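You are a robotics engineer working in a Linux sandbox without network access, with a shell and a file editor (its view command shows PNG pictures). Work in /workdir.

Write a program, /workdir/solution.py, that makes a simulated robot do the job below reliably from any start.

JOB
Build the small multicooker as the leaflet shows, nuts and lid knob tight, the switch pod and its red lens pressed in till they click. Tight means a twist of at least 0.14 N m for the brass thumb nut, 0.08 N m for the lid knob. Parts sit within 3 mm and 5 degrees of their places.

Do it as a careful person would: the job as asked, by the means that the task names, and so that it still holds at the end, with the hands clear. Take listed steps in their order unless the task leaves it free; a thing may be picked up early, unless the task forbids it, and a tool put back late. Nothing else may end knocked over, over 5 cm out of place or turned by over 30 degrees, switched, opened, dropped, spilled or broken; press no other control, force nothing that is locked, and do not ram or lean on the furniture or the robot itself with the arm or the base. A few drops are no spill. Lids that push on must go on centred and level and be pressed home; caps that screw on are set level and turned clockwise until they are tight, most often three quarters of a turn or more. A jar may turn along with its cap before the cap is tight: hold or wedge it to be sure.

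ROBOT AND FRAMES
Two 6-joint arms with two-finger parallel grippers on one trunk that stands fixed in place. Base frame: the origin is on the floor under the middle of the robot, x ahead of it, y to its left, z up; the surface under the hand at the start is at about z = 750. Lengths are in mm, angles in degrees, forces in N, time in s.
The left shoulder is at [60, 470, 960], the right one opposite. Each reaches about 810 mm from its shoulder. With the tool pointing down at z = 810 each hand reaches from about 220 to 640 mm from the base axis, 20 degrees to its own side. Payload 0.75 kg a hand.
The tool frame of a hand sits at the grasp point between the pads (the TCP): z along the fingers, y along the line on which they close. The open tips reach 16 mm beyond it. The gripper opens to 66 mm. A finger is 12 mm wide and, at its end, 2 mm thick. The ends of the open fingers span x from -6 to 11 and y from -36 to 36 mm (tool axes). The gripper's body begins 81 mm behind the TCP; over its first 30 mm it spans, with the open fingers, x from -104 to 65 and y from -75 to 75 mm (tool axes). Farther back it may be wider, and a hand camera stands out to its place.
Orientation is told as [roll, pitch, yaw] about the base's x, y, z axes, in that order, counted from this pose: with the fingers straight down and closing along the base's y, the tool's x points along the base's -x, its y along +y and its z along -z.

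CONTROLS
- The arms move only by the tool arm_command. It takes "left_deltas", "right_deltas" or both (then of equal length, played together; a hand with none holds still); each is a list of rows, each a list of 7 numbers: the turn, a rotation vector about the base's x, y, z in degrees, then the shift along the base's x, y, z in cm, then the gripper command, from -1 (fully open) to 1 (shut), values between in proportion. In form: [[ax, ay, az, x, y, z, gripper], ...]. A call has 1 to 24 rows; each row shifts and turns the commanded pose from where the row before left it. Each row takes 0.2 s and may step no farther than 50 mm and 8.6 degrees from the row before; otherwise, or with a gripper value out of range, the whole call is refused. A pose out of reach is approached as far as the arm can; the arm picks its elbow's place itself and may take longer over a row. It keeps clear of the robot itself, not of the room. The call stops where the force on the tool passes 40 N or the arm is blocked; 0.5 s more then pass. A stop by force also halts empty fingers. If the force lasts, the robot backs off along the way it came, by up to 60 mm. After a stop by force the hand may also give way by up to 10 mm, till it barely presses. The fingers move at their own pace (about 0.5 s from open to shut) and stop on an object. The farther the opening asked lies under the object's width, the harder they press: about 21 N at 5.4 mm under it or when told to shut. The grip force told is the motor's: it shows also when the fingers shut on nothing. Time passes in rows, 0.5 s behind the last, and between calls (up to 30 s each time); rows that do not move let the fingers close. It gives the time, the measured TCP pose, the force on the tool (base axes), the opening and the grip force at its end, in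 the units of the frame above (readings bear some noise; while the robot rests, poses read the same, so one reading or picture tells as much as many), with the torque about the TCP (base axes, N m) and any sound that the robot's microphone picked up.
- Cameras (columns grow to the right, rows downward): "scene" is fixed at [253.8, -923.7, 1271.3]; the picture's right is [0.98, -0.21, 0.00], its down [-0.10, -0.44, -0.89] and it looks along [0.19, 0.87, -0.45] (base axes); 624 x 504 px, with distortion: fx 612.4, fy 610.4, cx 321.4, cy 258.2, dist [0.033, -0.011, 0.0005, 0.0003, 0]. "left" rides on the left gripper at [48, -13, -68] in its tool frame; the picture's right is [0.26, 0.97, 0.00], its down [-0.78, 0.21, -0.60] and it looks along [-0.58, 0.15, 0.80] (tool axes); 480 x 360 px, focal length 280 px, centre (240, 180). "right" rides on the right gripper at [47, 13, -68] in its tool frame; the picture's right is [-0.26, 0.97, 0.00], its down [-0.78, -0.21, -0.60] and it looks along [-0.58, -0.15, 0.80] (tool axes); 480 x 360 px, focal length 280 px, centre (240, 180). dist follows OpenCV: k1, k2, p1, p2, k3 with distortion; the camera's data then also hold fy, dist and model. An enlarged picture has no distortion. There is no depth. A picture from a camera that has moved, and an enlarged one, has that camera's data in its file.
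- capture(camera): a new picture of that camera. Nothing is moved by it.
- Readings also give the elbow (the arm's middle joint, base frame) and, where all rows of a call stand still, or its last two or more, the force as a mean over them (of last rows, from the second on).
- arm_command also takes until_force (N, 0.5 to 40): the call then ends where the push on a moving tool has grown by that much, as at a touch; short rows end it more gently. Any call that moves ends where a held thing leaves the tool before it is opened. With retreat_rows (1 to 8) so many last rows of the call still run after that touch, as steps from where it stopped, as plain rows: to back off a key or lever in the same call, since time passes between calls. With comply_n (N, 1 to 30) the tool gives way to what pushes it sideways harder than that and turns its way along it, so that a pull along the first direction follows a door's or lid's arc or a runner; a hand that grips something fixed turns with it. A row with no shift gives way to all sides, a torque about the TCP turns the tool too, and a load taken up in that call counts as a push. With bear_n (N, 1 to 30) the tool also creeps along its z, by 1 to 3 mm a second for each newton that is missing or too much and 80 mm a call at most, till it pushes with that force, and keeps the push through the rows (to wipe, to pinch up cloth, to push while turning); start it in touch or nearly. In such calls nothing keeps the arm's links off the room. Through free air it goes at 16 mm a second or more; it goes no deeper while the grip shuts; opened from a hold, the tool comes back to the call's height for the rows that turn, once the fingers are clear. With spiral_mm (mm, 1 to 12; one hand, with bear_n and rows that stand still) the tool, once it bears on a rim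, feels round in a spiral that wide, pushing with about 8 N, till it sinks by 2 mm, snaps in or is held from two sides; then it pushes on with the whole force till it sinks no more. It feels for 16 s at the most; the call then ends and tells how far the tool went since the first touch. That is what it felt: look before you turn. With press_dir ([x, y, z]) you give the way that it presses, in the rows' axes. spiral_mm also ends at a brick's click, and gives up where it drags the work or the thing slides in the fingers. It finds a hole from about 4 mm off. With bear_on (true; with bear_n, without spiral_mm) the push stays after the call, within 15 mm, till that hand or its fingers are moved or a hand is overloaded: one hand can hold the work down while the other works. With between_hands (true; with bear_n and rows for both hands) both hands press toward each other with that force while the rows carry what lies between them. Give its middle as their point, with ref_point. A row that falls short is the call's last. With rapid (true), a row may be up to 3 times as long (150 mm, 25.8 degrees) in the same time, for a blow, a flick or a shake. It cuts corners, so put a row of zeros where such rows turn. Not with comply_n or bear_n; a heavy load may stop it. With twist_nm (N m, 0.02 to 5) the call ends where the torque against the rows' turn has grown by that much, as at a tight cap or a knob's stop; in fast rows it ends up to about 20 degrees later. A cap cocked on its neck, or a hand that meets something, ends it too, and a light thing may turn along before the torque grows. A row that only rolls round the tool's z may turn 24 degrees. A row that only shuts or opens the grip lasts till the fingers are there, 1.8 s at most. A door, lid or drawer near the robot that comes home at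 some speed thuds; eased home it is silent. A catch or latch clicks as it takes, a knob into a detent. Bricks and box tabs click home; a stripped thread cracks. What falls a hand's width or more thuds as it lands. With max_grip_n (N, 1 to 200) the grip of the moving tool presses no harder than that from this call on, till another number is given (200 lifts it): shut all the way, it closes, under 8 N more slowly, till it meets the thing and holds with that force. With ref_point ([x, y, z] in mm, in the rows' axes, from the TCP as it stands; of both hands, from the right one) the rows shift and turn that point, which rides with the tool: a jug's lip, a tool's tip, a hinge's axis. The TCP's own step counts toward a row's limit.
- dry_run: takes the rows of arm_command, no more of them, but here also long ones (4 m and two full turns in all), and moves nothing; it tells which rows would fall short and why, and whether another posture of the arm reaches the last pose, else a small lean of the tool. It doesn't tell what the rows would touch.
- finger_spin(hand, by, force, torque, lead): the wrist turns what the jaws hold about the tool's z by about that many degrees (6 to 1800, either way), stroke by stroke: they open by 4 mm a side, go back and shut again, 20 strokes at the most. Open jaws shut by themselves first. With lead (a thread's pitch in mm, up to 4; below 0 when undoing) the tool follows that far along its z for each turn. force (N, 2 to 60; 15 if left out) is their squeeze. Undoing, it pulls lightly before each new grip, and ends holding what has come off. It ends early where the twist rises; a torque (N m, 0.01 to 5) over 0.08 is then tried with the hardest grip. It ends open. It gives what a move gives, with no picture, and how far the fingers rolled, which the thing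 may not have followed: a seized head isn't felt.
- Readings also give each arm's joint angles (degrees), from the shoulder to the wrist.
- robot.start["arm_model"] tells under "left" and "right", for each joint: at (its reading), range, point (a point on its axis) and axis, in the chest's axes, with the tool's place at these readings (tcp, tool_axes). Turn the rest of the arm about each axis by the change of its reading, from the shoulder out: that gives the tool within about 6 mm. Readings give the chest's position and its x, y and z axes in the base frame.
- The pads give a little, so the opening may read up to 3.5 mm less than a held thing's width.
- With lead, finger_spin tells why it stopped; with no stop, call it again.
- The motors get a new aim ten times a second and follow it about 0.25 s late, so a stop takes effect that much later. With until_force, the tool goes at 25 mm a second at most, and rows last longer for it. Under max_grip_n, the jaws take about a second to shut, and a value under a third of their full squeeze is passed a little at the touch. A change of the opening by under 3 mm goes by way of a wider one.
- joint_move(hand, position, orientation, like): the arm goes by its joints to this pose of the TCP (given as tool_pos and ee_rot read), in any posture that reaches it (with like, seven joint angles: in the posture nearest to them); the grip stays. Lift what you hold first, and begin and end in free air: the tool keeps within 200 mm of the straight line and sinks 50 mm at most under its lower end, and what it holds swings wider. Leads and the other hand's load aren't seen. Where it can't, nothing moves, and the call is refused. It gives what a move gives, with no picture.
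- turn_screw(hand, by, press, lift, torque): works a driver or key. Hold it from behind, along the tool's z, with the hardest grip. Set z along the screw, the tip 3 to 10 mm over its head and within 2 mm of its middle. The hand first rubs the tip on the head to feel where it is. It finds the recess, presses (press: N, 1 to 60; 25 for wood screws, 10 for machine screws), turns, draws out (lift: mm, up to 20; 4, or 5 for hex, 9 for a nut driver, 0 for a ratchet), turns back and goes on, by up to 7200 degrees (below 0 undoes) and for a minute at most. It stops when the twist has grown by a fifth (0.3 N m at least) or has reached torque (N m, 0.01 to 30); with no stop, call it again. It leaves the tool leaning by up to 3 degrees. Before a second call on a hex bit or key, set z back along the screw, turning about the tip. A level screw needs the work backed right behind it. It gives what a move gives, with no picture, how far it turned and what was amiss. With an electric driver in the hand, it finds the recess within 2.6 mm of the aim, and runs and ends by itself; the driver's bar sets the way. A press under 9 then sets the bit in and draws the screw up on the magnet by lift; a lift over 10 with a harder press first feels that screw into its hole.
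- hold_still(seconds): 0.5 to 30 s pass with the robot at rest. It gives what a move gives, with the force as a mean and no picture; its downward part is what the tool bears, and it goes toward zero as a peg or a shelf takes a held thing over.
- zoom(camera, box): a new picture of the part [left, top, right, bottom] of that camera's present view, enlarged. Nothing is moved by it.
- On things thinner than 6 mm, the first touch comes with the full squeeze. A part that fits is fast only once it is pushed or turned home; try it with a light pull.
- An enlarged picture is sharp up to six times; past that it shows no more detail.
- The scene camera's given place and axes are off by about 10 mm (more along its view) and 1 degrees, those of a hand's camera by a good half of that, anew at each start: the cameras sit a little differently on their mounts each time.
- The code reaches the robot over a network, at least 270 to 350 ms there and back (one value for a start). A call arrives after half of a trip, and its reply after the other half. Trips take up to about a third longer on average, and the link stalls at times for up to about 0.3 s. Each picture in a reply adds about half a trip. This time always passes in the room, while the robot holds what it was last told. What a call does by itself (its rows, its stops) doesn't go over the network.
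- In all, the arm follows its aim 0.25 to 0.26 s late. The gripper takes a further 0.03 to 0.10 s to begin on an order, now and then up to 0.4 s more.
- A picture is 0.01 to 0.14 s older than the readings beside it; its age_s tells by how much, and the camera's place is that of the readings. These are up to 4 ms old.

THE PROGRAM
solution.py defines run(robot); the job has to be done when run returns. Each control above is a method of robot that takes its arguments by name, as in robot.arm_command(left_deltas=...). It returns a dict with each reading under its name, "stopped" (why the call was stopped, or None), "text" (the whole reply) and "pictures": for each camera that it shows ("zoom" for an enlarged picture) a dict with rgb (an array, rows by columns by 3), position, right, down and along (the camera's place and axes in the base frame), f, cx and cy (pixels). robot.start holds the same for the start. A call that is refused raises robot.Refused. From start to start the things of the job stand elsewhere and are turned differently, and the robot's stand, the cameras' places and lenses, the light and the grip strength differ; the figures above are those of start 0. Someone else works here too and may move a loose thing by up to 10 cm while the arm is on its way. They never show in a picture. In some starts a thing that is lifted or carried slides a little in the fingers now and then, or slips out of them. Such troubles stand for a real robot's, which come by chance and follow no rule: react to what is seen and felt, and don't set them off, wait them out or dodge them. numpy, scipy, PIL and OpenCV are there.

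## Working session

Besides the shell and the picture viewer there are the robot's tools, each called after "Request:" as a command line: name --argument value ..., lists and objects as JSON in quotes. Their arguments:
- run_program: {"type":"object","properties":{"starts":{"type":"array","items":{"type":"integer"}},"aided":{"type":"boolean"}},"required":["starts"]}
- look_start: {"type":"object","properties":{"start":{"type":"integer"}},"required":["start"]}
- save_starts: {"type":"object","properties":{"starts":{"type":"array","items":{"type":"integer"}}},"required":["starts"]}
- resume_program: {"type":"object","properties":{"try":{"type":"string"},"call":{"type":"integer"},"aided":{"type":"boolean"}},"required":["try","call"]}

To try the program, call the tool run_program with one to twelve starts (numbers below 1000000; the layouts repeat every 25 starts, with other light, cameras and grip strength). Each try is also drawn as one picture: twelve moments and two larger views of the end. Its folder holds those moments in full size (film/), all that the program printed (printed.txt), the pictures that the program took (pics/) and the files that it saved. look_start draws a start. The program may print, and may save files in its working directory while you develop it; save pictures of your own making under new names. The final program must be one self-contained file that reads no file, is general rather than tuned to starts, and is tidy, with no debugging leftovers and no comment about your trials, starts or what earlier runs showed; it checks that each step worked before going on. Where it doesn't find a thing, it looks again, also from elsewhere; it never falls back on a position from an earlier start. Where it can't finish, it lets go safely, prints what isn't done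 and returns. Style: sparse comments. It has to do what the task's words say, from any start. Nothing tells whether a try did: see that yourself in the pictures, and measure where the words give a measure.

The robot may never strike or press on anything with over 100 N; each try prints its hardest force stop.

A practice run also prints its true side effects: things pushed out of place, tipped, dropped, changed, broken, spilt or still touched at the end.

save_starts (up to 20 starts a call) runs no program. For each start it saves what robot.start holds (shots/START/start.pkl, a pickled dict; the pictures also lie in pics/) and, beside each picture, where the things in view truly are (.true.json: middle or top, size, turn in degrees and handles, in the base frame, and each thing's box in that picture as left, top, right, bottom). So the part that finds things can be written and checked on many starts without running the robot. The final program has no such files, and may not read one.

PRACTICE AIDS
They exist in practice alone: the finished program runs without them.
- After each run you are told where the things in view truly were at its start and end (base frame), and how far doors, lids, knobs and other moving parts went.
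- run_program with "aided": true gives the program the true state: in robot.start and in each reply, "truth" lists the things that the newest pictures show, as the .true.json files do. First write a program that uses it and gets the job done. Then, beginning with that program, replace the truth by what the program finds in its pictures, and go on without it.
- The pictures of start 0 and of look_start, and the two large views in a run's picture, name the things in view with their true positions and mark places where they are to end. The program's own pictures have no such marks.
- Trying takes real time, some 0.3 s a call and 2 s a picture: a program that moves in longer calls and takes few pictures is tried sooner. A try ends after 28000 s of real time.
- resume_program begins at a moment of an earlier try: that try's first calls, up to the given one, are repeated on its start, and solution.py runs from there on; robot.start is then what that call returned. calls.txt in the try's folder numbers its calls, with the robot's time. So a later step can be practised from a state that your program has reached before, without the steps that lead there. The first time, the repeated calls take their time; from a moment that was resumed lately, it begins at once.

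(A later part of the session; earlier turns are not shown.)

```bash
cd /workdir && cat src/h_plan.py src/g_world.py
```

```text
# ---------------------------------------------------------------- planning

class Setback(Exception):
    """Something did not work out, and may be tried again."""
    weight = 1


class Impasse(Setback):
    """There is no way to do something as things stand."""


class Missing(Setback):
    """A whole search has been in vain."""
    weight = 4


def hover(T, share=1.0):
    """Where the tool waits before it goes to the pose T."""
    return shifted(T, share * (15 * EZ - 45 * T[..., :3, 2]))


def arm_balls(hand, T, balls):
    """The balls that ride on the tool at the poses T, and those of the forearm."""
    elbow, wrist = (p[..., None, :] for p in hand.chain.links(hand.readings_for(T))[3:5])
    forearm = wrist + np.linspace(0.15, 1, 6)[:, None] * (elbow - wrist)
    centres = np.concatenate([apply(T, balls[..., :3]), forearm], -2)
    radii = np.concatenate([balls[..., 3:], np.full(balls.shape[:-2] + (6, 1), 38.0)], -2)
    return np.concatenate([centres, np.broadcast_to(radii, centres.shape[:-1] + (1,))], -1)


def carried_balls(hand):
    balls = hand_balls(hand.opening if hand.held else hand.width)
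    if hand.held is None:
        return balls
    load = hand.held.kind.balls
    return np.r_[balls, np.c_[apply(hand.hold, load[:, :3]), load[:, 3]]]


def strain(hand, T):
    """How awkward the tool poses T are for the arm: infinite where it cannot take them."""
    q = hand.readings_for(T)
    beyond = np.maximum(np.maximum([-120, -80, 50, 0, 30, -90] - q, q - [120, 58, 150, 0, 110, 90]), 0)
    cost = np.sum((beyond / [30, 6, 16, 60, 12, 35]) ** 2, -1) + (np.maximum(39 - q[..., 2], 0) / 4) ** 2
    return np.where(hand.allows(q, T), cost, np.inf)


def blindness(hand, points):
    """What it costs that these points in the tool's frame lie beyond the picture's top, or on the side that the camera sees badly."""
    _, down, ahead = apply(inv(MOUNTS[hand.name]), points).T
    return (np.maximum(-down / ahead - 0.43, 0) / 0.14) ** 2 + 2 * (points[:, 1] * hand.chain.side > 50)


def misgivings(world, hand, T):
    """What it costs that the tool poses T are like those with which the hand has failed."""
    cost = 0.0
    for failed in (U for h, U in world.shunned if h is hand):
        apart, turned = norm(T[..., :3, 3] - failed[:3, 3]), 3 - np.einsum("...ij,ij", T[..., :3, :3], failed[:3, :3])
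        cost += 4 * np.exp(-(apart / 25) ** 2 - turned / 0.06) + 1.5 * np.exp(-(apart / 60) ** 2)
    return cost


def climb(hand, T, height):
    """Two poses over T: straight up while the elbow stays bent, then at the height and drawn in as far as need be."""
    rise, inward = max(height - T[2, 3], 0), unit((hand.chain.shoulder - T[:3, 3]) * [1, 1, 0])
    bent = np.clip(hand.readings_for(T)[2] - 12, 18, 30)
    ups = shifted(T, np.linspace(rise, 0, 30)[:, None] * EZ)
    ins = shifted(ups[0], np.arange(0, 300, 5.0)[:, None] * inward)
    return [Ts[np.argmax(hand.readings_for(Ts)[:, 2] > bent)] for Ts in (ups, ins)]


def route(world, hand, goal, step):
    """Joint readings that lead up, across and down to the goal, no higher than need be."""
    balls = carried_balls(hand)

    def through(q, poses, pace, straight):
        way = [q]
        for k, T in enumerate(poses):
            if norm(gap(hand.tool_at(way[-1]), T)) > 2 or k == len(poses) - 1:
                leg = np.clip(hand.track(T, way[-1], pace, straight or k != len(poses) // 2), JOINT_LOW, JOINT_HIGH)
                way += [*leg, leg[-1]]
        return np.array(way)

    best = -np.inf, None
    for height in np.arange(min(hand.tool[2, 3], goal[2, 3]), 1150, 20.0):
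        poses = climb(hand, hand.tool, height) + climb(hand, goal, height)[::-1]
        top, bent = hand.track(poses[0], straight=True)[-1], min(26, hand.readings_for(np.array(poses))[:, 2].min() - 1.5)
        for straight in (True, False)[hand.held is None:]:
            way = through(top, poses[1:], 15.0, straight)
            if np.abs(np.diff(way, axis=0)).max() < 20 and way[:, 2].min() > bent and hand.clears_stand(way).all():
                least = world.room(arm_balls(hand, hand.tool_at(way), balls), [hand.held], 15.0).min()
                best = max(best, (least, poses, straight), key=lambda found: found[0])
        if best[0] > 12:
            break
    if best[0] < 2:
        raise Setback("there is no free way for the %s arm" % hand.name)
    way = through(hand.q, best[1], step, best[2])
    return np.r_[way[1:], hand.track(goal, way[-1], min(step, 30.0), True)]


def vantage(world, hands, point, distance, avoid=()):
    """The hand and the tool pose for a look at the point, along another line than those in `avoid`."""
    R = tool_axes(np.arange(0, 360, 20.0)[:, None], np.arange(-36, 37, 9.0)).reshape(-1, 3, 3)
    options = []
    for hand, far in itertools.product(hands, (1, 1.25, 1.6)):
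        mount = hand.rig.cal.mount(hand.name)
        sight = R @ mount[:3, :3] @ unit(np.array([0, -0.15, 1]))
        T = pose(point - far * distance * sight - R @ mount[:3, 3], R)
        cost = strain(hand, T) + misgivings(world, hand, T) + ((np.degrees(np.arccos(-sight[:, 2])) - 18) / 14) ** 2 + 8 * (far - 1)
        cost += norm(hand.readings_for(T) - hand.q) / 150 + sum(4 * np.exp((sight @ line - 1) * 12) for line in avoid)
        options += [(cost[k], hand, T[k], sight[k]) for k in np.nonzero(cost < np.inf)[0]]
    for _, hand, T, sight in sorted(options, key=lambda o: o[0]):
        if world.room(arm_balls(hand, T, np.r_[hand_balls(FULL_OPEN), FINGER_BALLS]), within=25.0).min() > 20:
            return hand, T, sight
    raise Setback("a place cannot be looked at")


class Move:
    """One way to carry a part: the hand, its grip (a pose in the part's frame) and the pose that the part gets."""

    def __init__(self, hand, grip, goal, final):
        self.hand, self.grip, self.goal, self.final = hand, grip, goal, final


def lies_under(thing, points, margin):
    """Whether the thing is in the way of what has these points, as that comes down from above."""
    own, sides = apply(thing.T, thing.shape.points), ConvexHull(points[:, :2]).equations
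    return np.any((own[:, 2] > points[:, 2].min() - 1) & ((own[:, :2] @ sides[:, :2].T + sides[:, 2]).max(1) < margin))


class Planner:
    """Finds how to get a part to a pose, setting it down on the way where the grip or the hand has to change.

    Other loose parts, unless they count as `fixed`, may be set aside first at a price.
    """
    DETOUR = 6.0

    def __init__(self, world, hands, thing, kept, fixed, grips=None):
        self.world, self.hands, self.thing, self.kind, self.kept = world, hands, thing, thing.kind, kept
        self.holder = next((hand for hand in hands if hand.held is thing), None)
        self.grips = (grips or thing.kind.grips) + ([Grip(inv(self.holder.hold), self.holder.grip.width)] if self.holder else [])
        self.poses = np.array([grip.T for grip in self.grips])
        self.balls = np.array([hand_balls(grip.opening) for grip in self.grips])
        self.movable = [t for t in world.things if t.T is not None and t is not thing
                        and not (self.holder or t.built or t in fixed or t.kind.name == "base")]
        self.prices = np.array([np.inf] + [8 + t.shape.radius / 4 + 10 * (t.kind.name == "paddle") for t in self.movable])

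    def crowding(self, hand, T, balls):
        """What it costs that the fixed things, and each movable one, are near as the hand goes to the poses T."""
        found = np.zeros((len(T), len(self.prices)))
        found[:, 0] = strain(hand, hover(T)) / 5
        for poses in (T, hover(T, 0.25), hover(T, 0.6), hover(T), shifted(T, 25 * EZ)):
            for live in np.array_split(np.nonzero(found[:, 0] < np.inf)[0], len(T) // 200 + 1):
                if len(live):
                    arm = arm_balls(hand, poses[live], balls[live])
                    room = np.array([self.world.room(arm, self.movable + [self.thing], 4.5)]
                                    + [room_from(t.shape, t.T, arm, 4.5) for t in self.movable])
                    bare = room + np.minimum(arm[..., 3] / 4, 5)
                    cost = np.where(bare > -1, ((4.5 - room) / 2) ** 2 + 50 * (bare < 1), np.inf)
                    found[live] = np.maximum(found[live], cost.max(2).T)
        return found

    def options(self, T, shifts=np.zeros((1, 3)), checked=True, lift=0.0, push=None, drop=0.0):
        """For the part at T moved by each shift: the cost of each hand and grip, and the look-alike turn to go with it.

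        With `lift`, the part has to be fitted there from that far above; with `push`, the fingers are to close that way.
        """
        tools = shifted(T, drop * EZ) @ self.kind.alike[:, None] @ self.poses
        lowest = (np.einsum("sgk,gnk->sgn", tools[..., 2, :3], self.balls[..., :3]) - self.balls[..., 3]).min(2) + tools[..., 2, 3]
        ground = TABLE_Z if checked else apply(T, self.kind.hull)[:, 2].min()
        turn, index = np.nonzero((lowest > ground + 0.7) & (tools[..., 2, 2] < 0.05) & (np.abs(tools[..., 2, 1]) < 0.55))
        tools = tools[turn, index]
        own = np.array([grip.cost for grip in self.grips])[index] + ((180 - tilt_of(tools)) / (15 if lift else 28)) ** 2 + 25 * tools[:, 2, 1] ** 2
        if push is not None:
            own += 100 * (1 - np.abs(tools[:, :3, 1] @ push)) + 4 * ((tools[:, :3, 3] - T[:3, 3]) @ push > 30)
        cost = np.full((len(shifts), len(self.hands), len(self.kind.alike), len(self.grips)), np.inf, np.float32)
        for h, hand in enumerate(self.hands if len(tools) else ()):
            poses = shifted(tools, shifts[:, None])
            found = own + strain(hand, poses) + misgivings(self.world, hand, poses)
            if lift:
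                found += 2 * strain(hand, shifted(tools, lift * EZ)) + blindness(hand, inv(self.poses)[index, :3, 3])
            elif checked:
                found += strain(hand, shifted(tools, (32 if self.kind.name == "paddle" else 15) * EZ)) / 2
            live = np.nonzero(found[0] < np.inf)[0]
            if checked and len(live):
                found[0, live] += np.minimum(self.crowding(hand, tools[live], self.balls[index[live]]), self.prices).sum(1)
            cost[:, h, turn, index] = found
        return cost.min(2), cost.argmin(2)

    def first(self):
        """The options for taking the part from where it is."""
        if self.holder is None:
            return [a[0] for a in self.options(self.thing.T)]
        cost = np.full((len(self.hands), len(self.grips)), np.inf)
        cost[self.hands.index(self.holder), -1] = 0
        return cost, np.zeros(cost.shape, int)

    def cheapest(self, cost, turn):
        """The hand and the grip of the cheapest of these options."""
        if cost.min() == np.inf:
            raise Impasse("no hand can get at the %s" % self.kind.name)
        h, g = np.unravel_index(cost.argmin(), cost.shape)
        return self.hands[h], Grip(self.kind.alike[turn[h, g]] @ self.poses[g], self.grips[g].width)

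    def blockers(self, move):
        """The things that have to be set aside for the move, and the outlines of the room that it needs."""
        tools, balls = np.array([self.thing.T, move.goal]) @ move.grip.T, hand_balls(move.grip.opening)
        near = (self.crowding(move.hand, tools, np.array([balls] * 2)) > self.prices)[:, 1:].any(0)
        part = apply(move.goal, self.kind.hull)
        outlines = [np.vstack([centres + (balls[:, 3:] + 5) * out for out in ring_points(1, 0, 8)]) for centres in apply(tools, balls[:, :3])]
        return [t for t, blocks in zip(self.movable, near) if blocks or lies_under(t, part, 5)], outlines + [part]

    def stopovers(self, T, shifts=np.zeros((1, 3)), checked=True):
        """The options for setting the part down at T moved by each shift, and the costs of taking it up again."""
        down, turn = self.options(T, shifts, checked, drop=self.kind.drop)
        return down, turn, self.options(T, shifts, checked)[0] if self.kind.drop else down

    def stages(self, rests):
        """Free places on the table: the part's poses there, their costs, and the options at each."""
        world, kind, found = self.world, self.kind, []
        small = [t for t in self.movable if t.shape.radius < 45 < kind.shape.radius]
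        space, cleared = (world.open_space([self.thing] + gone, self.kept) for gone in ([], small))
        spots = world.spots(10.0).reshape(-1, 3)
        spots = spots[np.min([norm((spots - hand.chain.shoulder)[:, :2]) for hand in self.hands], 0) < 680]
        square = (spots[:, :2] // 60) @ [1, 100]
        for rest, yaw in ((rest, yaw) for rest in rests for yaw in kind.headings(rest, 30)):
            T = shifted(world.laid(kind, rot(2, yaw) @ rest, world.origin), -world.origin)
            outline = apply(T, kind.hull) * [1, 1, 0]
            outline = outline[cv2.convexHull(np.float32(outline[:, :2]), returnPoints=False)[:, 0]]
            outline = np.vstack([outline[::len(outline) // 24 + 1] * k for k in np.linspace(0, 1, int(kind.shape.radius / 18) + 2)])
            free = space(spots[:, None] + outline).min(1)
            level = np.where(world.inset(spots) > 0, world.inset(spots[:, None] + 0.8 * outline).min(1),
                             -world.inset(spots[:, None] + outline).max(1)) > 8
            price = (np.maximum(45 - free, 0) / 20) ** 2 + 20 * (free < 12) + 0.5 * (spots[:, 2] < MAT_Z)
            price[~level | (cleared(spots[:, None] + outline).min(1) < 12)] = np.inf
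            order = np.argsort(price)[:np.sum(price < np.inf)]
            chosen = order[np.unique(square[order], return_index=True)[1]]
            if len(chosen):
                options = self.stopovers(shifted(T, spots[chosen[0]]), spots[chosen] - spots[chosen[0]], False)
                found += zip(shifted(T, spots[chosen]), price[chosen], *options)
        return found

    def plan(self, goal, lift, screwed=False, aside=False):
        """The first move toward the goal; with `aside`, one that ends on the table."""
        last, last_turn = (a[0] for a in self.options(goal, checked=not aside, lift=lift))
        if screwed:
            last[:, 1:] = np.inf
            elbows = np.array([hand.readings_for(goal @ self.poses[0])[2] for hand in self.hands])
            last[:, 0] += (np.maximum(62 - elbows, 0) / 6) ** 2
        first, first_turn = self.first

        def move(h, g, T, turn, final):
            before = self.kind.alike[first_turn[h, g]]
            grip = Grip(before @ self.poses[g], self.grips[g].width)
            return Move(self.hands[h], grip, T @ self.kind.alike[turn[h, g]] @ inv(before), final)

        direct = first + last + (np.inf if aside else 0)
        least, best = direct.min(), move(*np.unravel_index(direct.argmin(), direct.shape), goal, last_turn, True)
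        bound = self.DETOUR + first.min() + last.min() + 2
        standing = [] if self.kind.name == "paddle" else self.kind.rests[:1]
        lying, upended = ([R for R in self.kind.rests if abs(R[2, 2] - z) < 0.1] for z in (0, -1))
< truncated lines 264-395 >
        points = np.stack([xs, ys, 0 * xs], -1) + self.origin
        points[..., 2] = self.floor(points)
        return points

    def bare(self, points):
        """Whether nothing stands on or over these points."""
        return ~np.any([shape.blocks(apply(inv(T), points), 5000 * T[2, :3]) for shape, T in self.solids()], 0)

    def open_space(self, skip, kept):
        """A function that tells how far points on the table lie from anything there and from the outlines `kept`."""
        spots = self.spots(3.0)
        free = np.pad(np.ones(np.array(spots.shape[:2]) - 2, np.uint8), 1)

        def cells(points):
            return (points - spots[0, 0])[..., [1, 0]] / 3.0

        outlines = [apply(T, piece.edges[:, :3]) for shape, T in self.solids(skip) for piece in shape.pieces]
        for outline in outlines + list(kept) + [self.leaflet.corners]:
            cv2.fillConvexPoly(free, cv2.convexHull(cells(outline).round().astype(np.int32)), 0)
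        space = cv2.distanceTransform(free, cv2.DIST_L2, 5) * 3.0
        return lambda points: sample(space, cells(points) + 0.5)

    def laid(self, kind, R, xy):
        """The pose in which a part with the axes R rests with its middle over xy."""
        T = pose(np.r_[xy[:2], 0] - R @ kind.middle, R)
        points = apply(T, kind.shape.points)
        return shifted(T, EZ * np.max(self.floor(points) - points[:, 2]))

    def fence_leaflet(self):
        """Keeps the hands out of the place behind the parts where the leaflet leans."""
        points = np.vstack([apply(t.T, t.kind.hull) for t in self.things if t.T is not None]) - self.origin
        front = max(208, points[np.abs(points[:, 1]) < 280, 0].max(initial=0) + 8)
        corners = mirrored([(front, 300, -12), (front + 115, 300, 260), (front + 400, 300, 260), (front + 400, 300, -12)])
        self.leaflet = Block(PALE, corners + self.origin)

    def room(self, balls, skip=(), within=12.0):
        """The room that each ball has, counted up to `within`."""
        (x, y, z), r = np.moveaxis(balls[..., :3], -1, 0), balls[..., 3]
        found = np.minimum.reduce([r + within, z - TABLE_Z, np.maximum(x - 140, z - 860),
                                   np.maximum(np.hypot(x - 60, np.abs(y) - 470) - 105, z - 1000)]) - r
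        if self.leaflet:
            found = np.minimum(found, self.leaflet.distance(balls[..., :3].reshape(-1, 3)).reshape(r.shape) - r)
        for shape, T in self.obstacles + self.solids(skip):
            found = np.minimum(found, room_from(shape, T, balls, within))
        return found


def room_from(shape, T, balls, within):
    """The room that the shape at T leaves each ball, counted up to `within`."""
    found, centre = np.full(balls.shape[:-1], within), apply(T, shape.centre)
    near = sum((balls[..., k] - centre[k]) ** 2 for k in range(3)) < (shape.radius + within + balls[..., 3]) ** 2
    if near.any():
        balls = balls[near]
        found[near] = shape.distance(apply(inv(T), balls[:, :3]), balls[:, 3] + within) - balls[:, 3]
    return found


# ---------------------------------------------------------------- finding things in pictures

def find_mat(views, lines_at):
    """The origin of the mat: that crossing of its grid which puts its edges where they show."""
    share = np.linspace(0.03, 0.97, 24)[:, None]
    corners = np.array([MAT_LOW, (MAT_HIGH[0], MAT_LOW[1]), MAT_HIGH, (MAT_LOW[0], MAT_HIGH[1])])
    edge = np.vstack([a + share * (b - a) for a, b in zip(corners, np.roll(corners, -1, 0))])
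    inward = np.repeat([(0, 1), (-1, 0), (0, -1), (1, 0)], len(share), 0)
    origins = np.array(list(itertools.product(range(5, 15), range(-6, 7)))) * GRID + lines_at - [3.8, 8.9]
    score = np.zeros(len(origins))
    for view, side in itertools.product(views, (1, -1)):
        xy = origins[:, None] + edge + side * 20 * inward
        uv = view.project(np.dstack([xy, np.full(xy.shape[:2], MAT_Z)]))
        score += side * np.sum((view.likeness(BLUE, uv) - 0.4) * view.frames(uv), 1)
    return np.r_[origins[score.argmax()], MAT_Z]


def colour_share(shape, T, views, others=()):
    """How well the colours in the pictures agree with the shape at T."""
    pick = np.arange(0, len(shape.skin), len(shape.skin) // 150 + 1)
    points, normals = apply(T, shape.skin[pick, :3] + 0.4 * shape.skin[pick, 3:]), shape.skin[pick, 3:] @ T[:3, :3].T
    total, weights = 0.0, 1e-6
    for view in views:
        weight = np.maximum(np.sum(unit(view.camera[:3, 3] - points) * normals, 1), 0)
        weight *= view.shows(points, [(shape, T)] + list(others))
        for colour in set(shape.colours[pick]):
            total += np.sum(view.likeness(colour, view.project(points)) * weight * (shape.colours[pick] == colour))
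        weights += weight.sum()
    return total / weights


def proposals(world, kind, views, others, near, within):
    """Places, the likeliest first, where the pictures show the colours of this kind of part."""
    shape = kind.shape
    pitch = np.clip(shape.radius / 4, 4, 10)
    spots = world.spots(pitch)
    wanted = norm(spots - near)[..., None] < within if near is not None else np.ones(spots.shape[:2] + (1,), bool)
    spots, best = spots[wanted[..., 0]], np.full(wanted.shape[:2], -1.0)
    masks = [view.free.copy() for view in views]
    for (view, mask), (other, T) in itertools.product(zip(views, masks), others):
        for piece in other.pieces if near is None or other not in (BASE, PLATE) else ():
            view.cover(apply(T, piece.edges[::3, :3]), mask)
    for rest in kind.rests[:2]:
        top = np.nonzero((shape.skin[:, 3:] @ rest[2] > 0.3) & ~shape.blocks(shape.skin[:, :3] + 0.3 * shape.skin[:, 3:], 2000 * rest[2]))[0]
        top = top[np.linspace(0, len(top) - 1, int(np.clip(shape.radius / 2, 6, 30))).astype(int)]
        lowest = (kind.hull @ rest[2]).min()
        inner = (shape.skin[top, :3] - kind.middle) @ rest.T
        inner[:, 2] = shape.skin[top, :3] @ rest[2] - lowest
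        inner = (rot(2, 137.5 * np.arange(len(top)) - heading(inner)) @ inner[..., None])[..., 0]
        outer = ring_points(norm(inner[:, :2]).max() + 0.6 * inner[:, 2].max() + 5, inner[:, 2].mean(), 6)
        colours = np.r_[shape.colours[top], np.full(6, np.bincount(shape.colours[top]).argmax())]
        signs = np.r_[np.full(len(top), 1 / len(top)), np.full(6, -0.6 / 6)]
        total, weights = np.zeros(len(spots)), np.zeros(len(spots))
        for view, mask in zip(views, masks):
            seen = np.nonzero(sample(mask, view.project(spots + EZ * inner[:, 2].mean())))[0]
            uv = view.project(spots[seen, None] + np.r_[inner, outer])
            free = sample(mask, uv)
            value = sum((view.likeness(c, uv[:, colours == c]) * free[:, colours == c]) @ signs[colours == c] for c in set(colours))
            weight = (view.f / norm(spots[seen] - view.camera[:3, 3])) ** 2
            total[seen] += weight * value
            weights[seen] += weight * (free[:, :len(top)].mean(1))
        best[wanted[..., 0]] = np.maximum(best[wanted[..., 0]], total / (weights + 0.3))
    peaks = (best >= cv2.dilate(best, np.ones((7, 7)))) & (best > 0.12)
    return world.spots(pitch)[peaks][np.argsort(-best[peaks])]


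def best_views(views, point, radius, others, count=3):
    points = point + np.r_[ring_points(0.7 * radius, 0, 8), [EZ * radius / 2]]
    worth = np.array([view.shows(points, others).mean() * view.scale(point) ** 0.7 for view in views])
    return [views[k] for k in np.argsort(-worth)[:count] if worth[k] > 0.3 * worth.max()]


def stances(world, kind, spot):
    """The poses in which the part may rest about the spot, in groups, each with its likelihood and sway."""
    inset, reach = world.inset(spot), norm(kind.hull[:, :2]).max()
    levels = [z for z, there in ((MAT_Z, inset > -12), (TABLE_Z, inset < -3)) if there] + world.decks(spot)
    downhill = unit(np.array([world.inset(spot - e) - world.inset(spot + e) for e in np.eye(3)]))
    steepest = min(np.degrees(np.arctan(1.2 * (MAT_Z - TABLE_Z) / reach)), 30)
    tilts = np.linspace(0, steepest, 3 if steepest > 12 else 2)[1:] if -reach - 5 < inset < 12 else ()
    for k, rest in enumerate(kind.rests):
        if kind.name == "paddle" and k == 0:
            slots = [pose(world.origin + STAND, rot(2, 90))] + [shifted(t.T, 3 * EZ) for t in world.all("holder") if t.built]
            for slot, lean in itertools.product(slots, (-10, -5, 0, 5, 10)):
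                if norm((spot - slot[:3, 3])[:2]) < 40:
                    yield slot @ pose(0.3 * abs(lean) * EZ, rot(2, [-8, 0, 8]) @ rot(1, lean)), 1, 2.5
            continue
        Rs = rot(2, kind.headings(rest, 10 if kind.shape.radius > 50 else 24 if kind.round else 15)) @ rest
        for z in levels:
            Ts = pose(spot * [1, 1, 0] - Rs @ kind.middle, Rs)
            yield shifted(Ts, EZ * (z - (kind.hull @ rest[2]).min() - Ts[0, 2, 3])), (1, 0.8, 0.7)[min(k, 2)], kind.sway
        for tilt in tilts if k < 2 else ():
            yield [world.laid(kind, rotvec(tilt * np.cross(EZ, downhill)) @ R, spot) for R in Rs], (0.9, 0.7)[k], 4.0


def evidence(shape, views, T, offsets, blurred):
    """How much speaks for the shape at T shifted by each offset, when it may lie `blurred` mm off."""
    total = 0.0
    for view in views:
        level = int(np.clip(np.round(np.log2(blurred * view.scale(apply(T, shape.centre)))), 0, 4))
        on, whole = view.support(view.lines(shape, T, most=200), T, offsets, level)
        total = total + on - 0.25 * whole
    return total


def hunt(shape, views, T, spread, others, reach):
    """As `snap`, but also from the likeliest level shifts within reach, lest the lines catch on the wrong edges."""
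    offsets = np.array(list(itertools.product(*[np.linspace(-reach, reach, 13)] * 2, [0])))
    scores = np.float32(evidence(shape, views, T, offsets, reach / 8)).reshape(13, 13)
    peaks = np.nonzero((scores >= cv2.dilate(scores, np.ones((3, 3)))).ravel())[0]
    fits = [refine(shape, views, shifted(T, offsets[k]), T, spread, others, 1.0) for k in peaks[np.argsort(-scores.ravel()[peaks])[:3]]]
    return max(fits + [snap(shape, views, T, spread, others, 0.6 * reach)], key=lambda fit: fit.share)


def spun(shape, views, T):
    """The pose T, turned a little about its own axis to where most speaks for it."""
    return max(T @ pose((0, 0, 0), rot(2, np.arange(-12, 12.1, 1.5))), key=lambda U: evidence(shape, views, U, np.zeros((1, 3)), 1.2)[0])


def outdoes(fit, other):
    """Whether clearly more of the fit's lines lie on edges, by share and by length."""
    margin = min(0.07, 100 / (fit.length + 1))
    return fit.share > other.share + margin and (fit.share - margin / 2) * fit.length > other.share * other.length


def merit_of(shape, fit, views, others):
    least = 2.5 * shape.radius * views[0].scale(fit.T[:3, 3])
    shown = 1 if shape.radius > 30 else max(view.shows(apply(fit.T, shape.points[::9]), others).mean() for view in views)
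    return fit.share * colour_share(shape, fit.T, views, others) ** 0.4 * fit.length / np.hypot(fit.length, least) * min(1, 0.3 + 1.4 * shown)


def search(world, kind, views, spot, others, before=None):
    """The merit and the best fit of this kind of part about the spot, be it as `before` or resting in any way."""
    shape = kind.shape
    others = [(s, T) for s, T in others if norm(apply(T, s.centre) - spot) < s.radius + shape.radius + 120]
    views = best_views(views, spot + kind.middle / 2 if before is None else apply(before, kind.middle), shape.radius, others)
    if not views:
        return 0.0, None
    pitch = np.clip(shape.radius / 8, 2, 4.5)
    offsets = np.array(list(itertools.product(*[np.arange(-4, 5) * pitch] * 2, [0])))

    def settled(T, likely, sway):
        spread = about(spread_of([sway, sway, 8], [5, 5, 0.5 + 0.4 * sway]), T, apply(T, shape.centre))
        fit = refine(shape, views, T, T, spread, others, 1.6 * pitch)
        if fit.share > 0.25:
            fit = refine(shape, views, fit.T, T, spread, others, 0.7 * pitch)
        return (fit.share - 0.3) * fit.length * likely, fit, likely, sway

    tries = []
    for Ts, likely, sway in stances(world, kind, spot):
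        scores = np.array([evidence(shape, views[:2], T, offsets, 0.6 * pitch) for T in Ts])
        for rank, k in enumerate(np.argsort(-scores.max(1))[:2]):
            tries.append((scores[k].max() * likely * 0.8 ** rank, shifted(Ts[k], offsets[scores[k].argmax()]), likely, sway))
    tries.sort(key=lambda t: -t[0])
    found = [settled(*t[1:]) for t in tries[:1] + [t for t in tries[1:5] if t[0] > 0.5 * tries[0][0]]]
    if before is not None:
        moved = shifted(before, offsets[evidence(shape, views[:2], before, offsets, 0.6 * pitch).argmax()])
        found += [settled(T, likely, 0.4 if tilt_of(before) < 2 else 3.0) for T, likely in ((before, 1.15), (moved, 1.1))]
    _, fit, likely, sway = max(found, key=lambda f: f[0])
    if not kind.round and tilt_of(fit.T) < 35 and fit.share > 0.25:
        Ts = fit.T @ pose((0, 0, 0), rot(2, kind.headings(np.eye(3), 200 / shape.radius)))
        scores = np.array([evidence(shape, views, T, np.zeros((1, 3)), 2.0)[0] for T in Ts])
        peaks = np.nonzero((scores >= np.roll(scores, 1)) & (scores >= np.roll(scores, -1)))[0]
        found += [settled(Ts[k], likely, sway) for k in peaks[np.argsort(-scores[peaks])[:3]]]
    fit = max(found, key=lambda f: f[0])[1]
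    return merit_of(shape, fit, views, others), fit


def about(spread, T, pivot):
    """The covariance of the pose T from one whose turns are about the pivot."""
    lever = np.eye(6)
    lever[3:, :3] = np.radians(np.cross(np.eye(3), T[:3, 3] - pivot)).T
    return lever @ spread @ lever.T


def detect(world, thing, views, near=None, within=0.0, taken=()):
    """Looks for a part in the pictures, away from the other parts and the points `taken`; returns its merit and pose."""
    others, best = world.solids([thing]), (0.0, None)
    taken = list(taken) + [apply(T, thing.kind.middle) for shape, T in others if shape is thing.shape]
    spots = list(proposals(world, thing.kind, views, others, near, within)[:30 if near is None and thing.shape.radius < 30 else 7])
    for spot in spots if near is None else [np.r_[near[:2], world.floor(near)]] + spots:
        merit, fit = search(world, thing.kind, views, spot, others)
        if merit > best[0] and thing.kind.name != "paddle":
            points = apply(fit.T, thing.shape.points[::7])
            depth = -np.min([s.distance(apply(inv(T), points), 0) for s, T in others], 0)
            twin = any(norm(point - apply(fit.T, thing.kind.middle)) < 12 for point in taken)
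            merit *= 0 if twin or depth.max() > 4 or np.mean(depth > 0.5) > 0.12 else 0.7 if depth.max() > 1.5 else 1
        if merit > best[0] and not (world.leaflet and world.leaflet.distance(apply(fit.T, thing.kind.hull)).mean() < -8):
            best = merit, fit.T
        if best[0] > (0.4 if thing.shape.radius > 30 else 0.45):
            break
    return best
```

```bash
cd /workdir && cat src/e_rig.py; for s in 24 101 105 107 108 109 111 120; do echo "== $s"; grep -a '##' runs/050_start$s/trace.txt | head -9 | cut -c1-150; done
```

```text
# ---------------------------------------------------------------- the arms

PLAY = np.array([0.26, 0.73, 0.48, 0.12, 0.1, 0.33])
SAG = np.array([0, 0.17, 0.115, 0, 0, 0])
NOISE = np.array([0.12, 0.2, 0.3, 0.35, 0.5, 0.4])
FULL_OPEN = 66.0
# Balls on the tool that the robot keeps out of the corner (x, z) of its own stand.
GUARD = np.array([(x, side * y, z, radius) for side in (1, -1) for x, y, z, radius in (
    (3, 35, 4, 22), (0, 38, -46, 40), (0, 56, -88, 34), (51, 13, -79, 23), (-98, 11, -111, 26))], float)
STAND_CORNER = np.array([173.0, 833.0])


class Hand:
    """One arm. Poses given to it and told by it are true ones, not readings.

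    `aim` is where the joints would come to rest but for their friction, which acts like play.
    `hold` is the held part's pose in the tool's frame; the hand is not `sure` of it where a picture does not bear it out.
    """

    def __init__(self, rig, name):
        self.rig, self.name = rig, name
        self.chain = rig.cal.chains[name]
        self.read(rig.robot.start)
        self.aim, self.lessons = self.q, 0
        self.drift = np.eye(4)
        self.width = FULL_OPEN
        self.held = self.hold = self.taken = self.grip = None
        self.sure, self.slides = True, 0

    def read(self, reply):
        roll, pitch, yaw = reply[self.name + "_ee_rot"]
        told = pose(reply[self.name + "_tool_pos"], rot(2, yaw) @ rot(1, pitch) @ rot(0, roll) @ rot(1, 180))
        angles = np.delete(reply[self.name + "_joint angles"], 2)
        T, trust = self.chain.forward(angles), np.array([1, 1, 1, 0.1, 0.1, 0.1])
        J = self.chain.jacobian(angles, T[:3, 3])[0]
        self.q = angles + np.linalg.solve(J.T * trust @ J + np.eye(6), J.T * trust @ gap(T, told))
        self.opening = reply[self.name + "_opening"]
        self.squeeze = reply[self.name + "_grasp_force"]
        self.spin, self.twist = self.chain.side * self.q[5], -T[:3, 2] @ reply[self.name + "_wrist_torque"]

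    def tool_at(self, q):
        return self.drift @ self.chain.forward(q + self.rig.cal.joint_errors(self.name, q.reshape(-1, 6)[-1]))

    @property
    def tool(self):
        return self.tool_at(self.q)

    @property
    def camera(self):
        return self.tool @ self.rig.cal.mount(self.name)

    @property
    def gripping(self):
        return self.opening > max(self.grip.width - 6, 0.4 * self.grip.width)

    def readings_for(self, T):
        """The joint readings at which the tool truly has the poses T."""
        q = self.chain.inverse(inv(self.drift) @ T)
        return q - self.rig.cal.joint_errors(self.name, q.reshape(-1, 6)[-1])

    def clears_stand(self, q):
        balls = apply(self.chain.forward(q), GUARD[:, :3])
        return np.all(norm(np.maximum(balls[..., ::2] - STAND_CORNER, 0)) > GUARD[:, 3], -1)

    def allows(self, q, T):
        """Whether the arm can take the readings q, which are those of the poses T."""
        within = np.array(np.all((q > JOINT_LOW + 0.5) & (q < JOINT_HIGH - 0.5), -1))
        near = within & np.all(T[..., ::2, 3] < STAND_CORNER + 150, -1)
        within[near] = self.clears_stand(q[near])
        return within

    def reaches(self, T):
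        return self.allows(self.readings_for(T), T)

    def track(self, goal, start=None, step=45.0, straight=False):
        """Joint readings, one for each row, from `start` to the true pose `goal`."""
        q0 = self.q if start is None else start
        share = np.linspace(0, 1, 25)[:, None]
        if straight:
            origin = self.tool_at(q0)
            whole = gap(origin, goal) * share
            turns = Rotation.from_rotvec(whole[:, :3], degrees=True).as_matrix()
            way = self.readings_for(pose(origin[:3, 3] + whole[:, 3:], turns @ origin[:3, :3]))
            way += (1 - share) * (q0 - way[0])
        else:
            way = q0 + share * (self.readings_for(goal) - q0)
        poses = self.chain.forward(way)
        turns = Rotation.from_matrix(poses[1:, :3, :3] @ np.swapaxes(poses[:-1, :3, :3], 1, 2)).magnitude()
        cost = np.maximum(norm(np.diff(poses[:, :3, 3], axis=0)) / step, np.degrees(turns) / min(7.2, 1 + step / 3))
        cost = np.r_[0, np.cumsum(cost + 1e-6)]
        marks = np.linspace(0, cost[-1], int(np.ceil(cost[-1])) + 1)[1:]
        return np.stack([np.interp(marks, cost, way[:, j]) for j in range(6)], -1)

    def steadied(self, way, point):
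        """The way with those of the big joints at rest that would hardly turn; the others keep `point` on course."""
        still = np.r_[np.abs(way - self.q).max(0)[:3] < [0.13, 0.2, 0.12], [False] * 3]
        J = self.chain.jacobian(way[-1], point)[0] * np.array([0.8, 0.8, 0.8, 1, 1, 0.6])[:, None]
        skipped = (way - self.q) * still
        return way - skipped + skipped @ (np.linalg.pinv(J * ~still) @ J).T

    def command(self, aim):
        return self.chain.forward(aim - SAG * self.chain.jacobian(aim, EZ)[1])

    def rows_for(self, way):
        """Rows that lead the joints along `way`, each joint's play being taken up as it turns."""
        aim, at, rows = self.aim, self.q, []
        last = self.command(aim)
        for q in way:
            moved = np.abs(q - at) > 0.03
            aim, at = np.where(moved, q + PLAY * np.sign(q - at), aim), np.where(moved, q, at)
            step = gap(last, self.command(aim))
            parts = int(max(norm(step[:3]) / 8.5, norm(step[3:]) / 49.5)) + 1
            rows += [self.row(step / parts)] * parts
            last = nudged(last, step)
        return rows, aim, at

    def row(self, step=np.zeros(6)):
        return [float(v) for v in (*step[:3], *step[3:] / 10, 1 - 2 * self.width / FULL_OPEN)]


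class Rig:
    """The robot: moves the hands and takes pictures."""

    def __init__(self, robot):
        self.robot = robot
        model = robot.start["arm_model"]
        chest = np.round(robot.start["chest position"])
        self.cal = Calibration({name: Chain(side, chest + model[name]["point"][1])
                                for name, side in (("left", -1), ("right", 1))})
        self.hands = [Hand(self, name) for name in ("left", "right")]
        self.snapped, self.pops = False, 0

    def take(self, reply):
        self.snapped |= "snap" in str(reply.get("heard"))
        self.pops += "pop" in str(reply.get("heard"))
        for hand in self.hands:
            if hand.name + "_tool_pos" in reply:
                hand.read(reply)
        return reply

    def send(self, rows, **options):
        """Plays the rows of each hand; returns why that was cut short, or None."""
        count = max(len(r) for r in rows.values())
        rows = {hand: r + [hand.row()] * (count - len(r)) for hand, r in rows.items()}
        for first in range(0, count, 24):
            reply = self.take(self.robot.arm_command(**{hand.name + "_deltas": r[first:first + 24] for hand, r in rows.items()},
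                                                     **options))
            short = np.array(re.findall(r"short by ([\d.]+) mm and ([\d.]+) deg", reply["text"]), float).reshape(-1, 2)
            if reply["stopped"] or np.any(short > [4, 2]):
                for hand in rows:
                    hand.aim, hand.lessons = hand.q, 0
                return reply["stopped"] or "a pose is out of reach"
        return None

    def follow(self, ways, rest=1, touching=False, **options):
        """Leads each hand along its joint readings; unless it may be touching something, learns from where it ends."""
        plans = {hand: hand.rows_for(way) for hand, way in ways.items()}
        stopped = self.send({hand: plan[0] + [hand.row()] * rest for hand, plan in plans.items()}, **options)
        for hand, (_, aim, at) in plans.items():
            if not stopped:
                hand.lessons += not touching
                gain = max(0.25, 1 / (hand.lessons + 0.3))
                miss = (hand.q - at) * 14 / max(14, norm(gap(hand.chain.forward(at), hand.chain.forward(hand.q))))
                lesson = gain * miss + 0.8 * (1 - gain) * (miss - np.clip(miss, -NOISE, NOISE))
                hand.aim = aim + lesson * (np.abs(aim - hand.aim) > 0.01) * (not touching)
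        return stopped

    def line(self, hand, goal, step=12.0, point=None, **options):
        """Goes straight toward the goal, as far as the elbow stays bent."""
        way = hand.track(goal, step=step, straight=True)
        way = way[:max(1, np.argmax(np.r_[way[:, 2] < min(JOINT_LOW[2] + 0.5, hand.q[2]), True]))]
        return self.follow({hand: hand.steadied(way, apply(goal, 12 * EZ) if point is None else point)}, **options)

    def roll(self, hand, to, pace, **options):
        """Turns the last joint alone, clockwise toward greater angles."""
        by = to - hand.chain.side * hand.aim[5]
        count = int(abs(by) / pace) + 1
        stopped = self.send({hand: [hand.row(np.r_[hand.command(hand.aim)[:3, 2] * by / count, 0, 0, 0])] * count}, **options)
        if not stopped:
            hand.aim = np.r_[(hand.aim if hand.held else hand.q)[:5], hand.chain.side * to]
        return stopped

    def bear_down(self, hand, by):
        """Aims the tool `by` mm lower with the shoulder alone; the other joints' friction keeps it from pushing sideways."""
        lift = max(hand.aim[1], hand.q[1] + PLAY[1]) + np.degrees(by / norm((hand.tool[:3, 3] - hand.chain.shoulder)[:2]))
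        last, hand.aim = hand.command(hand.aim), np.r_[hand.aim[0], lift, hand.aim[2:]]
        return self.send({hand: [hand.row(gap(last, hand.command(hand.aim))), hand.row()]})

    def set_fingers(self, hand, width, slack=False):
        """Sets the opening; with `slack`, first takes all strain out of the arm."""
        rows = []
        if slack:
            rows, hand.aim = [hand.row(gap(hand.command(hand.aim), hand.command(hand.q)))], hand.q
        hand.width = float(np.clip(width, 0, FULL_OPEN))
        self.send({hand: rows + [hand.row()]})
        if hand.opening < hand.width - 3 or (hand.opening > hand.width + 3 and hand.squeeze < 10):
            self.send({hand: [hand.row()] * 3})

    def shoot(self, hand, box=None):
        if box is None:
            return self.take(self.robot.capture(camera=hand.name))["pictures"][hand.name]
        return self.take(self.robot.zoom(camera=hand.name, box=[float(v) for v in box]))["pictures"]["zoom"]

    def locate(self, hand, picture, learn=True):
        """Corrects the hand's pose by the grid in the picture; tells whether that could be done."""
        camera = self.cal.locate(hand.name, hand.q, picture, learn)
        if camera is not None:
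            hand.drift = camera @ inv(self.cal.camera(hand.name, hand.q)[0])
        return camera is not None
== 24
 527 ## Setback: the thermostat cannot be found
 575 ## Setback: the shell has slid in the fingers
 581 ## Setback: the shell has slid in the fingers
 585 ## Setback: the shell has slid in the fingers
 605 ## Setback: the shell has slid in the fingers
 710 ## Setback: the lens does not click
 724 ## Setback: the cooker is not where it was
 749 ## Setback: the lens has slid in the fingers
 811 ## Setback: the lens does not click
== 101
 435 ## Setback: the cooker is not where it was
 466 ## Setback: no hand can take the nut to its place
 480 ## Setback: no hand can take the nut to its place
 487 ## Setback: no hand can take the nut to its place
 494 ## Setback: no hand can take the nut to its place
 501 ## Setback: no hand can take the nut to its place
 508 ## Setback: no hand can take the nut to its place
 515 ## Setback: no hand can take the nut to its place
 522 ## Setback: no hand can take the nut to its place
== 105
 211 ## Setback: stopped in row 14 (left hand): the held thing left the tool; the commanded pose is now the measured one
 317 ## Setback: stopped in row 19 (left hand): the arm was blocked (hand on something outside); the commanded pose is now the measured one
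 322 ## Setback: the cooker is not where it was
 332 ## Setback: something is in the way of the left hand
 342 ## Setback: something is in the way of the left hand
 352 ## Setback: something is in the way of the left hand
 362 ## Setback: something is in the way of the left hand
 372 ## Setback: something is in the way of the left hand
 382 ## Setback: something is in the way of the left hand
== 107
 130 ## Setback: the spacer cannot be found
 367 ## Setback: stopped in row 20 (left hand): the held thing left the tool; the commanded pose is now the measured one
 461 ## Setback: the plate cannot be found
 558 ## Setback: the plate cannot be found
 654 ## Setback: the plate cannot be found
 744 ## Setback: the plate cannot be found
 744 ## Not done: the plate cannot be found
== 108
 572 ## Setback: the shell has slid in the fingers
 679 ## Setback: the shell cannot be found
 769 ## Setback: the shell cannot be found
 857 ## Setback: the shell cannot be found
 947 ## Setback: the shell cannot be found
 947 ## Not done: the shell cannot be found
== 109
 589 ## Setback: the shell has slid in the fingers
 594 ## Setback: the shell has slid in the fingers
 612 ## Setback: there is no free way for the left arm
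 613 ## Setback: there is no free way for the left arm
 613 ## Setback: there is no free way for the left arm
 613 ## Setback: there is no free way for the left arm
 613 ## Setback: there is no free way for the left arm
 613 ## Setback: there is no free way for the left arm
 613 ## Setback: there is no free way for the left arm
== 111
 148 ## Setback: the fingers missed the spacer
 159 ## Setback: the fingers missed the spacer
 171 ## Setback: the fingers missed the spacer
 188 ## Setback: the fingers missed the spacer
 197 ## Setback: the fingers missed the spacer
 205 ## Setback: the fingers missed the spacer
 217 ## Setback: the fingers missed the spacer
 251 ## Setback: the fingers missed the spacer
 263 ## Setback: the fingers missed the spacer
== 120
 496 ## Setback: the pod has slid in the fingers
 508 ## Setback: the pod has slid in the fingers
 920 ## Setback: the paddle does not go in
 958 ## Setback: the paddle is not on its seat
 972 ## Setback: no hand can take the paddle to its place
 972 ## Setback: no hand can take the paddle to its place
 972 ## Setback: no hand can take the paddle to its place
 972 ## Setback: no hand can take the paddle to its place
 972 ## Setback: no hand can take the paddle to its place
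```

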